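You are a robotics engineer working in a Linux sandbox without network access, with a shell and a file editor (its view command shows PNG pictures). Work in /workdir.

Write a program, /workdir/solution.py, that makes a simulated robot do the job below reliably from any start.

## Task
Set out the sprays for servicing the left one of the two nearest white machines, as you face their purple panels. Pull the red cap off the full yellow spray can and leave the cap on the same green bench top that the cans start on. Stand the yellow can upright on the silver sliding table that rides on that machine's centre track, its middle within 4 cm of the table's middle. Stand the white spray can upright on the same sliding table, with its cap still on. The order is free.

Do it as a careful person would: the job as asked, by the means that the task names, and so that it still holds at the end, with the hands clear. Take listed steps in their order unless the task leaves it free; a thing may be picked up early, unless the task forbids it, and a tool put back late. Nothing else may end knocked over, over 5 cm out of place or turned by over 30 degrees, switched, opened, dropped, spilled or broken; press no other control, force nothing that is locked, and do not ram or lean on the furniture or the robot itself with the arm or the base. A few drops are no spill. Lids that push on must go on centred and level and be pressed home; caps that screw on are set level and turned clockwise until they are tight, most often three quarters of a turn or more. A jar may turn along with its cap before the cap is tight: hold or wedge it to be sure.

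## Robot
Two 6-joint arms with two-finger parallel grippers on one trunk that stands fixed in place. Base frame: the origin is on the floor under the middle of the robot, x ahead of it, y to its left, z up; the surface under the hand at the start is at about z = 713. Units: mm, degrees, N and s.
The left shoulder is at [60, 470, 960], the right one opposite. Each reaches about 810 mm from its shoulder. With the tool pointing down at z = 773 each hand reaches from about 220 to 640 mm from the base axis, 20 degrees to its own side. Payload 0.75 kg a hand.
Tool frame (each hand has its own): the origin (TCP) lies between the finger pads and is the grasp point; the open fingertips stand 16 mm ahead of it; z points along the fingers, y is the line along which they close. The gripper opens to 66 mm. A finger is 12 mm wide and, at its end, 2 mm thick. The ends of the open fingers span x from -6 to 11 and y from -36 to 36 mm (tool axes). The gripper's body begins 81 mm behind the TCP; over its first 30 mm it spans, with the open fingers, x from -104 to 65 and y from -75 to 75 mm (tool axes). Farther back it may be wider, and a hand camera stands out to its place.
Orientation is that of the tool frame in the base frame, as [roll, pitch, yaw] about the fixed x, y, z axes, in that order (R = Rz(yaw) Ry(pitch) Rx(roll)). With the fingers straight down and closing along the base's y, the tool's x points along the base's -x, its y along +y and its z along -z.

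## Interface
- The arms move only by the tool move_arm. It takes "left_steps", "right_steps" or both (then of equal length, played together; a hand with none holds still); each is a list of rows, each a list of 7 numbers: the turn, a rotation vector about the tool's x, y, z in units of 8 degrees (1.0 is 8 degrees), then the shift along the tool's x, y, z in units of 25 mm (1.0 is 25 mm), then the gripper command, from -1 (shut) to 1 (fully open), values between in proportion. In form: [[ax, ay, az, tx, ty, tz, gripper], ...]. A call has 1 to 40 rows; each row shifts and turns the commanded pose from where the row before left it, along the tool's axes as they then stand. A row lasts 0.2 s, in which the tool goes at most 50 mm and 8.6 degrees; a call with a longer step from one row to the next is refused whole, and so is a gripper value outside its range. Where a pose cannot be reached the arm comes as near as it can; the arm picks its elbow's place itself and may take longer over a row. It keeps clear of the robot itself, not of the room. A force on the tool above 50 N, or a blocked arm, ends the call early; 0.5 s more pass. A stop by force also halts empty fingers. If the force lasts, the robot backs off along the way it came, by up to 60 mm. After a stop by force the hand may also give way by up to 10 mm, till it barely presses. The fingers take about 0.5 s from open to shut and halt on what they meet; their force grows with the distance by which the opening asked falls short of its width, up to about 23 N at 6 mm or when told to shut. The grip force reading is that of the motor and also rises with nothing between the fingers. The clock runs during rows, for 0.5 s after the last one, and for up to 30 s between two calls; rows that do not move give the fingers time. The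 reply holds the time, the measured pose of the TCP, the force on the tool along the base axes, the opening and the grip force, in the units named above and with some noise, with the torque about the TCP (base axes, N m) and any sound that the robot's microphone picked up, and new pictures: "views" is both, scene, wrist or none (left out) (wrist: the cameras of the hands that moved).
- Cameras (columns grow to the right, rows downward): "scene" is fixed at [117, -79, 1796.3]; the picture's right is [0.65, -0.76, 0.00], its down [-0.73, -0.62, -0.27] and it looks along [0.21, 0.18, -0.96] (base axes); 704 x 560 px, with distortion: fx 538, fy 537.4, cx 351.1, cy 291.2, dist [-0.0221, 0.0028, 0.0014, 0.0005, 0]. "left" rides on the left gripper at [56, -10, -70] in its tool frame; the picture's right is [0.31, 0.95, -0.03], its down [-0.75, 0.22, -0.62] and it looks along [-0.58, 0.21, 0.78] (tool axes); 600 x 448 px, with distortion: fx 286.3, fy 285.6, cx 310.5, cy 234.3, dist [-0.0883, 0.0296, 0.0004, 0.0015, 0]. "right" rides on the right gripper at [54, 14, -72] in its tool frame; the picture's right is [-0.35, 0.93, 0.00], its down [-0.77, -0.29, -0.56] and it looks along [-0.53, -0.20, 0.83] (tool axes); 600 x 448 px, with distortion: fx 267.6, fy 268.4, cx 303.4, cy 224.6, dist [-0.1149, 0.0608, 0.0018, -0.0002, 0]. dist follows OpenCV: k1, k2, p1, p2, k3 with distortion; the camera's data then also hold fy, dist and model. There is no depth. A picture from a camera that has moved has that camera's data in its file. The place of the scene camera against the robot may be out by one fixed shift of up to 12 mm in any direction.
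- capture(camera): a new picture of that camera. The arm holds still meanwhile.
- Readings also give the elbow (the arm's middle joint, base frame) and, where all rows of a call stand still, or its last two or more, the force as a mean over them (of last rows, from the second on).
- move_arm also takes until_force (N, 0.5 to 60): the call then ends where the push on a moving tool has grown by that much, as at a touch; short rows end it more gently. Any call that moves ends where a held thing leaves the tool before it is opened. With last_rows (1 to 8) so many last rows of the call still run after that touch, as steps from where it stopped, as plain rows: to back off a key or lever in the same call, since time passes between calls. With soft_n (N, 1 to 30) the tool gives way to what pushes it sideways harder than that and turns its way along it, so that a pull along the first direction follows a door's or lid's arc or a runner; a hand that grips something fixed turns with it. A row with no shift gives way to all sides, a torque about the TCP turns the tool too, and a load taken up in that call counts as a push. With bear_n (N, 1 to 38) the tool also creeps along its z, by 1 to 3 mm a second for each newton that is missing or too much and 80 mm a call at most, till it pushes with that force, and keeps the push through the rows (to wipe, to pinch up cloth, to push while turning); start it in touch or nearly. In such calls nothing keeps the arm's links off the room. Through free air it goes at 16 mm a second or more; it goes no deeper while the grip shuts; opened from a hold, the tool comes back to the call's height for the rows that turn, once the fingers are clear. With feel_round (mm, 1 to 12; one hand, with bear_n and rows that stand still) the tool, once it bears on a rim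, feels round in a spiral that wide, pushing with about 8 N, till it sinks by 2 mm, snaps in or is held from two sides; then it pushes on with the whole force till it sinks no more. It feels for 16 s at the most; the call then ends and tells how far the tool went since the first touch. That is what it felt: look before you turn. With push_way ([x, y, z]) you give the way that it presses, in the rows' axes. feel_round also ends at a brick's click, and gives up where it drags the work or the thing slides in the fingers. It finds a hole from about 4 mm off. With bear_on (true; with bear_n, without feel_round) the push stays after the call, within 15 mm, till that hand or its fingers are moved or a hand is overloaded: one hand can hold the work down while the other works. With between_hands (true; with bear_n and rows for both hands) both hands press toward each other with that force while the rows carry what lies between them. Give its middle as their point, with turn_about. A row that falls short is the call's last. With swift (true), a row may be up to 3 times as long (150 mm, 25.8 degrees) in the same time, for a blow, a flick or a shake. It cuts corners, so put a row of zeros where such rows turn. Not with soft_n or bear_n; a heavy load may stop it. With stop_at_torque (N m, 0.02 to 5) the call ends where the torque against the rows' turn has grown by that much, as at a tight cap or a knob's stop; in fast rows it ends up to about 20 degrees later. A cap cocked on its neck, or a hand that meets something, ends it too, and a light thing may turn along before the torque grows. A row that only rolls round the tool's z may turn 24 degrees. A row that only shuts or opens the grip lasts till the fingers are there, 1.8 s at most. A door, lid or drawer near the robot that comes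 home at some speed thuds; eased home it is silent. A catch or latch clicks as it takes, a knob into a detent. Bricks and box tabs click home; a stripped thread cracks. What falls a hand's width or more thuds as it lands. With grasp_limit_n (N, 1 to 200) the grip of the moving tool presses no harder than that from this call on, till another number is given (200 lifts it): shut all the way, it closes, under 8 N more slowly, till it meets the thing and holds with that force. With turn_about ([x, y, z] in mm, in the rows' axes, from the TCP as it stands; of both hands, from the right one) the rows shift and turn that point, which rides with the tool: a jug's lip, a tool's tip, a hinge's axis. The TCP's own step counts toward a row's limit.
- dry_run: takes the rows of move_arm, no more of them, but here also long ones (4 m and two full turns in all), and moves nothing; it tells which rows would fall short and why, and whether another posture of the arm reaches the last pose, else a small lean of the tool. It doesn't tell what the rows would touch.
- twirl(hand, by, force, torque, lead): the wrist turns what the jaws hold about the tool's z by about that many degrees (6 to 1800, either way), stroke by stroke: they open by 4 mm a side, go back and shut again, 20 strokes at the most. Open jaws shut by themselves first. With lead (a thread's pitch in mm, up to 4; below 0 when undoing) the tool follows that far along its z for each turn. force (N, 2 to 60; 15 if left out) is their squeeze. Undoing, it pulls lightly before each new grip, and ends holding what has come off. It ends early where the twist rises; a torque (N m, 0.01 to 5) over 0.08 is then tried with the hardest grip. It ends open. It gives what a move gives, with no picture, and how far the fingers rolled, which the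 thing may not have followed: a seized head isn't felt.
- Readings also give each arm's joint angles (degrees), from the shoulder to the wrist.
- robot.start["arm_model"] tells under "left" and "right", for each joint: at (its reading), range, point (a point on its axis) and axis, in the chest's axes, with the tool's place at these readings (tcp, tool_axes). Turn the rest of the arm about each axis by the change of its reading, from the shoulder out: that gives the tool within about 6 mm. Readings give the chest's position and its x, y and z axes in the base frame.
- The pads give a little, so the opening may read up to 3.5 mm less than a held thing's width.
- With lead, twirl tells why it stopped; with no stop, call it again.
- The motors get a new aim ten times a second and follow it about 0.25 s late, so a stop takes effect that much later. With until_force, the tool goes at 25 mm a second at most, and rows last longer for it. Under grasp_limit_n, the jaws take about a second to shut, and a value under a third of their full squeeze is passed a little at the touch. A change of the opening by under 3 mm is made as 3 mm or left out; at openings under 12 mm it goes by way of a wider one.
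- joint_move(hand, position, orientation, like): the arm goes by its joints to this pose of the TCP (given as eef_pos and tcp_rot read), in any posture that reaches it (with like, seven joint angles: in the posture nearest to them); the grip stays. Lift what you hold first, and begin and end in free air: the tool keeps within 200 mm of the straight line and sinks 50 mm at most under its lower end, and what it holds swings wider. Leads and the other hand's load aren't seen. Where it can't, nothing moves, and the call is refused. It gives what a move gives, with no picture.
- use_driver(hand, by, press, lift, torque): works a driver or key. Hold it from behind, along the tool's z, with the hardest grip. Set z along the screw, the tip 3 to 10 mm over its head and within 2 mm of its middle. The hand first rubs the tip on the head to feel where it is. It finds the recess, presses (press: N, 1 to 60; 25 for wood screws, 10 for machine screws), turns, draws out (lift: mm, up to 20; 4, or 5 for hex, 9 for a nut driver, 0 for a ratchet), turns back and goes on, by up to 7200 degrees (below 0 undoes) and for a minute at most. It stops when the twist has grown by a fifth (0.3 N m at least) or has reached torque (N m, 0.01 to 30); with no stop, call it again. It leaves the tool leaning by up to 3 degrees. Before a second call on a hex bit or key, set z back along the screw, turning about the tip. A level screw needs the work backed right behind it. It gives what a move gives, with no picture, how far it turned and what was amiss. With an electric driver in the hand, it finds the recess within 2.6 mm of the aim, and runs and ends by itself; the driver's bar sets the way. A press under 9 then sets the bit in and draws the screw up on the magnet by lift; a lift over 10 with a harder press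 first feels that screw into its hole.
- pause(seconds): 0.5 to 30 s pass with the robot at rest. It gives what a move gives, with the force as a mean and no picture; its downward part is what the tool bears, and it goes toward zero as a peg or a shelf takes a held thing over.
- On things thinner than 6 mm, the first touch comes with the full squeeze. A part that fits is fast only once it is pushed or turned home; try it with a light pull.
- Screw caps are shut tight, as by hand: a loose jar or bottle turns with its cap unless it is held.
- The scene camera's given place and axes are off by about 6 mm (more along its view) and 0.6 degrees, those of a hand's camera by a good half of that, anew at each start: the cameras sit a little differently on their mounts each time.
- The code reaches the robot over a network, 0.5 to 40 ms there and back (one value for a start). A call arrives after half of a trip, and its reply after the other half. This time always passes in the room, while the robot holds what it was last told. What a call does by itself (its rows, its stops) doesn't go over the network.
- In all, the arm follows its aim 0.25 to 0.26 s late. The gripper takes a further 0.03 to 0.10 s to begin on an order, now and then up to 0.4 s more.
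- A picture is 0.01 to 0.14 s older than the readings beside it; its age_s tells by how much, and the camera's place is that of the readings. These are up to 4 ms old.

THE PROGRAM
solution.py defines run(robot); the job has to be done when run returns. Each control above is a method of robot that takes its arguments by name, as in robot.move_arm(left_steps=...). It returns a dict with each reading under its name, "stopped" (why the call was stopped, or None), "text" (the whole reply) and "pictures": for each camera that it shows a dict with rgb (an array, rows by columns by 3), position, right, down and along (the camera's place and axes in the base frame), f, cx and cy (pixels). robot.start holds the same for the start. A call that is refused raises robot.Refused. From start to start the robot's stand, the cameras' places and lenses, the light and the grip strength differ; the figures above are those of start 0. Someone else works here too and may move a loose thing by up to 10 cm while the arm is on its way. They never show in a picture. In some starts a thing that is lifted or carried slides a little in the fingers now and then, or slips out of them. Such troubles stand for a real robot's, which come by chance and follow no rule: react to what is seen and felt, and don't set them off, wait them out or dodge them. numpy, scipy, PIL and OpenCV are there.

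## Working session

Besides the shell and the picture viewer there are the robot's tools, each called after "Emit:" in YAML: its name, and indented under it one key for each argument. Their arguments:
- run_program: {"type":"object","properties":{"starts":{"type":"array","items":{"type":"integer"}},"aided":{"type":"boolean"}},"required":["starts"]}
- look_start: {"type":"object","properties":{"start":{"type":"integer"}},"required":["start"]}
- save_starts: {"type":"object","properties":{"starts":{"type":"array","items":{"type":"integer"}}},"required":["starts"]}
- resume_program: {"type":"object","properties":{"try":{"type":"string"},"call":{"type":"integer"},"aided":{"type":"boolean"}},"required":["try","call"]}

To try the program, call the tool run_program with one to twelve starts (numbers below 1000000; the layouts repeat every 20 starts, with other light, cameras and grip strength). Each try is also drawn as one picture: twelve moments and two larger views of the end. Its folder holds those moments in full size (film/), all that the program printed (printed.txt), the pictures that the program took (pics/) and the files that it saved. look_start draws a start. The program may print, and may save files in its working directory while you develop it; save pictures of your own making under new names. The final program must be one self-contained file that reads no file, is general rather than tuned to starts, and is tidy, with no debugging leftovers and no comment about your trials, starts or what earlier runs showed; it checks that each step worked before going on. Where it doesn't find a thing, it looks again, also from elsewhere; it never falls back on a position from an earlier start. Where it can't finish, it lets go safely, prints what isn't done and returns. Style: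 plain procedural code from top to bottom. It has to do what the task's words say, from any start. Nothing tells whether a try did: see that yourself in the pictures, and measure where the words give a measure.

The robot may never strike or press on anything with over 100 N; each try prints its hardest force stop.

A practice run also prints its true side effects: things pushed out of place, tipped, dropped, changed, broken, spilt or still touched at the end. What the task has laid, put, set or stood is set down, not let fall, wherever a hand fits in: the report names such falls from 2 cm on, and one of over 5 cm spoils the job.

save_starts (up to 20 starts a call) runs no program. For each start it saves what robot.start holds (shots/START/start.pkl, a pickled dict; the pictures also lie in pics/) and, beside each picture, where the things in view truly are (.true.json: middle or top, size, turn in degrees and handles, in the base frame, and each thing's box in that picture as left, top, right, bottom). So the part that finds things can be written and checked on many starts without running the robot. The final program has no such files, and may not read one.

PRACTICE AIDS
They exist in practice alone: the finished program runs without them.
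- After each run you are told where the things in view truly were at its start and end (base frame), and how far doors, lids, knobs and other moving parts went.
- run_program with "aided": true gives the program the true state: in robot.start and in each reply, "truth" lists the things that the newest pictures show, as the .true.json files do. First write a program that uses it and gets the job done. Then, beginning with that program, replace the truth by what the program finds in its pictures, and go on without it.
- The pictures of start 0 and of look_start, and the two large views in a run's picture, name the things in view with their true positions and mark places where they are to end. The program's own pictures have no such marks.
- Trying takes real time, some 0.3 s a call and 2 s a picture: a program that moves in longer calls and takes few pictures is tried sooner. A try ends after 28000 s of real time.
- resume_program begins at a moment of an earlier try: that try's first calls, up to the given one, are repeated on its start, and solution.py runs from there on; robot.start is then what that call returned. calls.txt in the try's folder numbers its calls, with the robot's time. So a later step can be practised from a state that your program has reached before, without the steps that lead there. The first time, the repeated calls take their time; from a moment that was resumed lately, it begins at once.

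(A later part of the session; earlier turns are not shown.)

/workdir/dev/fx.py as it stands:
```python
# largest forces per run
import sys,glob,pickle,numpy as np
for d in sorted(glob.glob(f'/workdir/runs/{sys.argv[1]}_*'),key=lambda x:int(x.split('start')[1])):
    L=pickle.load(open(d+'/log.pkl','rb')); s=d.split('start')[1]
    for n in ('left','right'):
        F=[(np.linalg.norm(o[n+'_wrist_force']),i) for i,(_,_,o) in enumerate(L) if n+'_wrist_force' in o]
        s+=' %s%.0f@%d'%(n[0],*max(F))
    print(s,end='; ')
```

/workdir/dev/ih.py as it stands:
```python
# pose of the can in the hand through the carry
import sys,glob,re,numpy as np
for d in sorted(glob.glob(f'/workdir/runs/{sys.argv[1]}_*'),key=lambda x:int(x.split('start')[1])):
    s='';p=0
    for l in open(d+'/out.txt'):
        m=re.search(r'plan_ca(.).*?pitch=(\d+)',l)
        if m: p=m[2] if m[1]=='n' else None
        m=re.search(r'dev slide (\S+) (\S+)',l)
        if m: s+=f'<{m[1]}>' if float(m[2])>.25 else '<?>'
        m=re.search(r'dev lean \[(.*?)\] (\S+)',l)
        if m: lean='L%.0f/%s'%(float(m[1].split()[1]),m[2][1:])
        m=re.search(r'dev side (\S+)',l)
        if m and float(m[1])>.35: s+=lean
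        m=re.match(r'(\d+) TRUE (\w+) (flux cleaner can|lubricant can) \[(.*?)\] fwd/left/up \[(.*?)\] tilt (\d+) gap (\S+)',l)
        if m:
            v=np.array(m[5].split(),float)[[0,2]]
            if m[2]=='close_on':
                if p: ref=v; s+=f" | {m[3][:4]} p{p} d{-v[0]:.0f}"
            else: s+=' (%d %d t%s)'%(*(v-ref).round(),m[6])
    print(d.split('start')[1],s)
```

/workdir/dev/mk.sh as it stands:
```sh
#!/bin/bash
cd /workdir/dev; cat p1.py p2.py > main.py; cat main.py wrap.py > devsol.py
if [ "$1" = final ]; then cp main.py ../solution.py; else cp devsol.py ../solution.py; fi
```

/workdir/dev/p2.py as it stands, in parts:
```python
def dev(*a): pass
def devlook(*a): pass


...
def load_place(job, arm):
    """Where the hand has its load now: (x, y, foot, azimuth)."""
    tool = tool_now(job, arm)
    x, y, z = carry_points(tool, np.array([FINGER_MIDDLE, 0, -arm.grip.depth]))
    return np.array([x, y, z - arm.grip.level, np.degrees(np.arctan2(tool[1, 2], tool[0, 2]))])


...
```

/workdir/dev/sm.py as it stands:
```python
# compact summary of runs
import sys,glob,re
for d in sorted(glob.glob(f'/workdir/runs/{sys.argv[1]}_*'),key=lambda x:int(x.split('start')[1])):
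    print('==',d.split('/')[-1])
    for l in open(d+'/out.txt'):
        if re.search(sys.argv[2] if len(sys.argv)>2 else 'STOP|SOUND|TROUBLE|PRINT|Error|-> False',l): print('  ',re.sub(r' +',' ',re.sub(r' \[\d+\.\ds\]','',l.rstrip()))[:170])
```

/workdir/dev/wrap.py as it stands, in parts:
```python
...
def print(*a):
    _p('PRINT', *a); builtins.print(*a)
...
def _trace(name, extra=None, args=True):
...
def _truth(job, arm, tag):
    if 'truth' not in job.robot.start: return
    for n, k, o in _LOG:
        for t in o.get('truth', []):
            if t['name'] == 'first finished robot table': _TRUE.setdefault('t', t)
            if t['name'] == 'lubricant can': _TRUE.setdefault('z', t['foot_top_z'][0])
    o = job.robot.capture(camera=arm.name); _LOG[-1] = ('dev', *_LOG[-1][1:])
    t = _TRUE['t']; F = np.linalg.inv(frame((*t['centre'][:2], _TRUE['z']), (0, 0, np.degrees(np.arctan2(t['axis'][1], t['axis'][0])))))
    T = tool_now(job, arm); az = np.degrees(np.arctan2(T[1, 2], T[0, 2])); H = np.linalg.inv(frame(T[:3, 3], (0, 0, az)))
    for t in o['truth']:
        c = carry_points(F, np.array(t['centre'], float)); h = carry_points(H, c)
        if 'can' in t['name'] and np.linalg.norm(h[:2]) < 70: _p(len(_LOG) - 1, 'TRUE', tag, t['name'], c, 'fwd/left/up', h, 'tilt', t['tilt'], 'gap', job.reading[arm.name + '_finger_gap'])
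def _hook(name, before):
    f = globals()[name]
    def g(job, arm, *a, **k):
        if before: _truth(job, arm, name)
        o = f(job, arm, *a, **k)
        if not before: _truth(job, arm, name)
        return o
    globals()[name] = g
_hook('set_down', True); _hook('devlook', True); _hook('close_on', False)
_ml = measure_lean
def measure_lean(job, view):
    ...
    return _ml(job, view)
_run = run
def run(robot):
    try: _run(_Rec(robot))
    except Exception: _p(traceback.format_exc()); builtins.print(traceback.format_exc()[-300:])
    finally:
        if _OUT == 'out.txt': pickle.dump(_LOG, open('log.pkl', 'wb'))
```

Emit:
run_program:
  starts: [26,30,31,28]
  aided: true

```text
start 26: the program ran to its end; ended at 571 s after 395 calls; force stops 0; side effects: none; picture: runs/027_start26/film.png
truly, at the start (base frame, mm): lubricant can middle [420.0, 37.0, 889.0], turned -94.0 degrees; first finished robot table middle [734.0, 199.0, 969.0], slid to 0.0 (shut 0.0, open 300.0); flux cleaner can middle [445.0, 207.0, 864.0], turned 172.0 degrees; can cap middle [420.0, 37.0, 993.0], turned -94.0 degrees; can cap middle [445.0, 207.0, 942.0], turned 172.0 degrees; second finished robot emergency stop middle [463.0, -561.0, 917.0], slid to 0.0 (shut 0.0, open 8.0); second finished robot start button middle [440.0, -558.0, 857.0], slid to -0.0 (shut 0.0, open 4.0)
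truly, at the end (base frame, mm): lubricant can middle [713.0, 209.0, 1096.0], turned -20.0 degrees; first finished robot table middle [735.0, 199.0, 969.0], slid to 0.1 (shut 0.0, open 300.0); flux cleaner can middle [722.0, 336.0, 1071.0], turned -145.0 degrees; second finished robot emergency stop middle [463.0, -561.0, 917.0], slid to 0.0 (shut 0.0, open 8.0); second finished robot start button middle [440.0, -558.0, 857.0], slid to -0.0 (shut 0.0, open 4.0); first finished robot emergency stop middle [575.0, 427.0, 917.0], slid to 0.0 (shut 0.0, open 8.0)
truly, parts that move: first finished robot table slides from 0 (shut) to 300 (open) mm: 0 at the start, 0 to 0.1 on the way, 0.1 at the end; second finished robot emergency stop slides from 0 (shut) to 8 (open) mm: 0 at the start, 0 to 0 on the way, 0 at the end; second finished robot start button slides from 0 (shut) to 4 (open) mm: -0 at the start, -0 to -0 on the way, -0 at the end; first finished robot emergency stop slides from 0 (shut) to 8 (open) mm: 0 at the start, 0 to 0 on the way, 0 at the end; first finished robot start button slides from 0 (shut) to 4 (open) mm: -0 at the start, -0 to -0 on the way, -0 at the end; first finished robot tool slide slides from 0 (shut) to 72 (open) mm: 0 at the start, 0 to 0 on the way, 0 at the end
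scenario W
Trouble: the white can does not sit well in the fingers.
Trouble: the open can has slipped.
Done: both cans stand on the table, the cap on the bench.

start 30: the program ran to its end; ended at 449 s after 285 calls; force stops 0; side effects: none; picture: runs/027_start30/film.png
truly, at the start (base frame, mm): lubricant can middle [309.0, -197.0, 795.0], turned -63.0 degrees; first finished robot table middle [585.0, -51.0, 864.0], slid to 0.0 (shut 0.0, open 268.0); flux cleaner can middle [321.0, -27.0, 772.0], turned 172.0 degrees; can cap middle [309.0, -197.0, 890.0], turned -63.0 degrees; can cap middle [321.0, -27.0, 843.0], turned 172.0 degrees; first finished robot emergency stop middle [447.0, 155.0, 817.0], slid to 0.0 (shut 0.0, open 7.0); first finished robot start button middle [426.0, 158.0, 763.0], slid to -0.0 (shut 0.0, open 4.0)
truly, at the end (base frame, mm): lubricant can middle [587.0, -40.0, 980.0], turned -43.0 degrees; first finished robot table middle [585.0, -51.0, 864.0], slid to 0.0 (shut 0.0, open 268.0); flux cleaner can middle [526.0, -142.0, 956.0], turned -169.0 degrees; can cap middle [526.0, -142.0, 1028.0], turned -169.0 degrees
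truly, parts that move: first finished robot table slides from 0 (shut) to 268 (open) mm: 0 at the start, 0 to 0 on the way, 0 at the end; first finished robot emergency stop slides from 0 (shut) to 7 (open) mm: 0 at the start, 0 to 0 on the way, 0 at the end; first finished robot start button slides from 0 (shut) to 4 (open) mm: -0 at the start, -0 to -0 on the way, -0 at the end; first finished robot tool slide slides from 0 (shut) to 65 (open) mm: 0 at the start, 0 to 0 on the way, 0 at the end; second finished robot emergency stop slides from 0 (shut) to 7 (open) mm: 0 at the start, 0 to 0 on the way, 0 at the end
scenario T
Trouble: the open can does not sit well in the fingers.
Done: both cans stand on the table, the cap on the bench.

start 31: the program ran to its end; ended at 553 s after 336 calls; force stops 0; side effects: none; picture: runs/027_start31/film.png
truly, at the start (base frame, mm): lubricant can middle [297.0, -143.0, 811.0], turned -92.0 degrees; first finished robot table middle [581.0, 4.0, 875.0], slid to 0.0 (shut 0.0, open 268.0); flux cleaner can middle [312.0, 17.0, 787.0], turned -175.0 degrees; can cap middle [297.0, -143.0, 911.0], turned -92.0 degrees; can cap middle [312.0, 17.0, 862.0], turned -175.0 degrees; first finished robot emergency stop middle [440.0, 209.0, 829.0], slid to 0.0 (shut 0.0, open 7.0); first finished robot start button middle [419.0, 211.0, 774.0], slid to -0.0 (shut 0.0, open 4.0)
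truly, at the end (base frame, mm): lubricant can middle [590.0, 3.0, 996.0], turned -57.0 degrees; first finished robot table middle [581.0, 4.0, 875.0], slid to 0.0 (shut 0.0, open 268.0); flux cleaner can middle [517.0, -112.0, 972.0], turned -152.0 degrees; second finished robot emergency stop middle [332.0, -673.0, 829.0], slid to 0.0 (shut 0.0, open 7.0)
truly, parts that move: first finished robot table slides from 0 (shut) to 268 (open) mm: 0 at the start, 0 to 0 on the way, 0 at the end; first finished robot emergency stop slides from 0 (shut) to 7 (open) mm: 0 at the start, 0 to 0 on the way, 0 at the end; first finished robot start button slides from 0 (shut) to 4 (open) mm: -0 at the start, -0 to -0 on the way, -0 at the end; second finished robot emergency stop slides from 0 (shut) to 7 (open) mm: 0 at the start, 0 to 0 on the way, 0 at the end; first finished robot tool slide slides from 0 (shut) to 65 (open) mm: 0 at the start, 0 to 0 on the way, 0 at the end; second finished robot start button slides from 0 (shut) to 4 (open) mm: -0 at the start, -0 to -0 on the way, -0 at the end
scenario W
Trouble: the white can has slipped.
Trouble: the open can has slipped.
Done: both cans stand on the table, the cap on the bench.

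start 28: the program ran to its end; ended at 552 s after 363 calls; force stops 0; side effects: none; picture: runs/027_start28/film.png
truly, at the start (base frame, mm): lubricant can middle [310.0, -126.0, 841.0], turned -80.0 degrees; first finished robot table middle [590.0, 48.0, 904.0], slid to 0.0 (shut 0.0, open 276.0); flux cleaner can middle [326.0, 25.0, 815.0], turned 179.0 degrees; can cap middle [310.0, -126.0, 945.0], turned -80.0 degrees; can cap middle [326.0, 25.0, 894.0], turned 179.0 degrees; first finished robot emergency stop middle [422.0, 241.0, 856.0], slid to 0.0 (shut 0.0, open 8.0); first finished robot start button middle [401.0, 241.0, 801.0], slid to -0.0 (shut 0.0, open 4.0)
truly, at the end (base frame, mm): lubricant can middle [573.0, 65.0, 1031.0], turned -57.0 degrees; first finished robot table middle [590.0, 48.0, 904.0], slid to 0.0 (shut 0.0, open 276.0); flux cleaner can middle [533.0, -50.0, 1005.0], turned -173.0 degrees; second finished robot emergency stop middle [412.0, -672.0, 856.0], slid to 0.0 (shut 0.0, open 8.0)
truly, parts that move: first finished robot table slides from 0 (shut) to 276 (open) mm: 0 at the start, 0 to 0 on the way, 0 at the end; first finished robot emergency stop slides from 0 (shut) to 8 (open) mm: 0 at the start, 0 to 0 on the way, 0 at the end; first finished robot start button slides from 0 (shut) to 4 (open) mm: -0 at the start, -0 to -0 on the way, -0 at the end; second finished robot emergency stop slides from 0 (shut) to 8 (open) mm: 0 at the start, 0 to 0 on the way, 0 at the end; first finished robot tool slide slides from 0 (shut) to 67 (open) mm: 0 at the start, 0 to 0 on the way, 0 at the end; first finished robot carriage slides from 0 (shut) to 323 (open) mm: 0 at the start,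 0 to 0 on the way, 0 at the end; second finished robot start button slides from 0 (shut) to 4 (open) mm: -0 at the start, -0 to -0 on the way, -0 at the end
scenario V
Trouble: the white can does not sit well in the fingers.
Trouble: the open can does not sit well in the fingers.
Done: both cans stand on the table, the cap on the bench.
```

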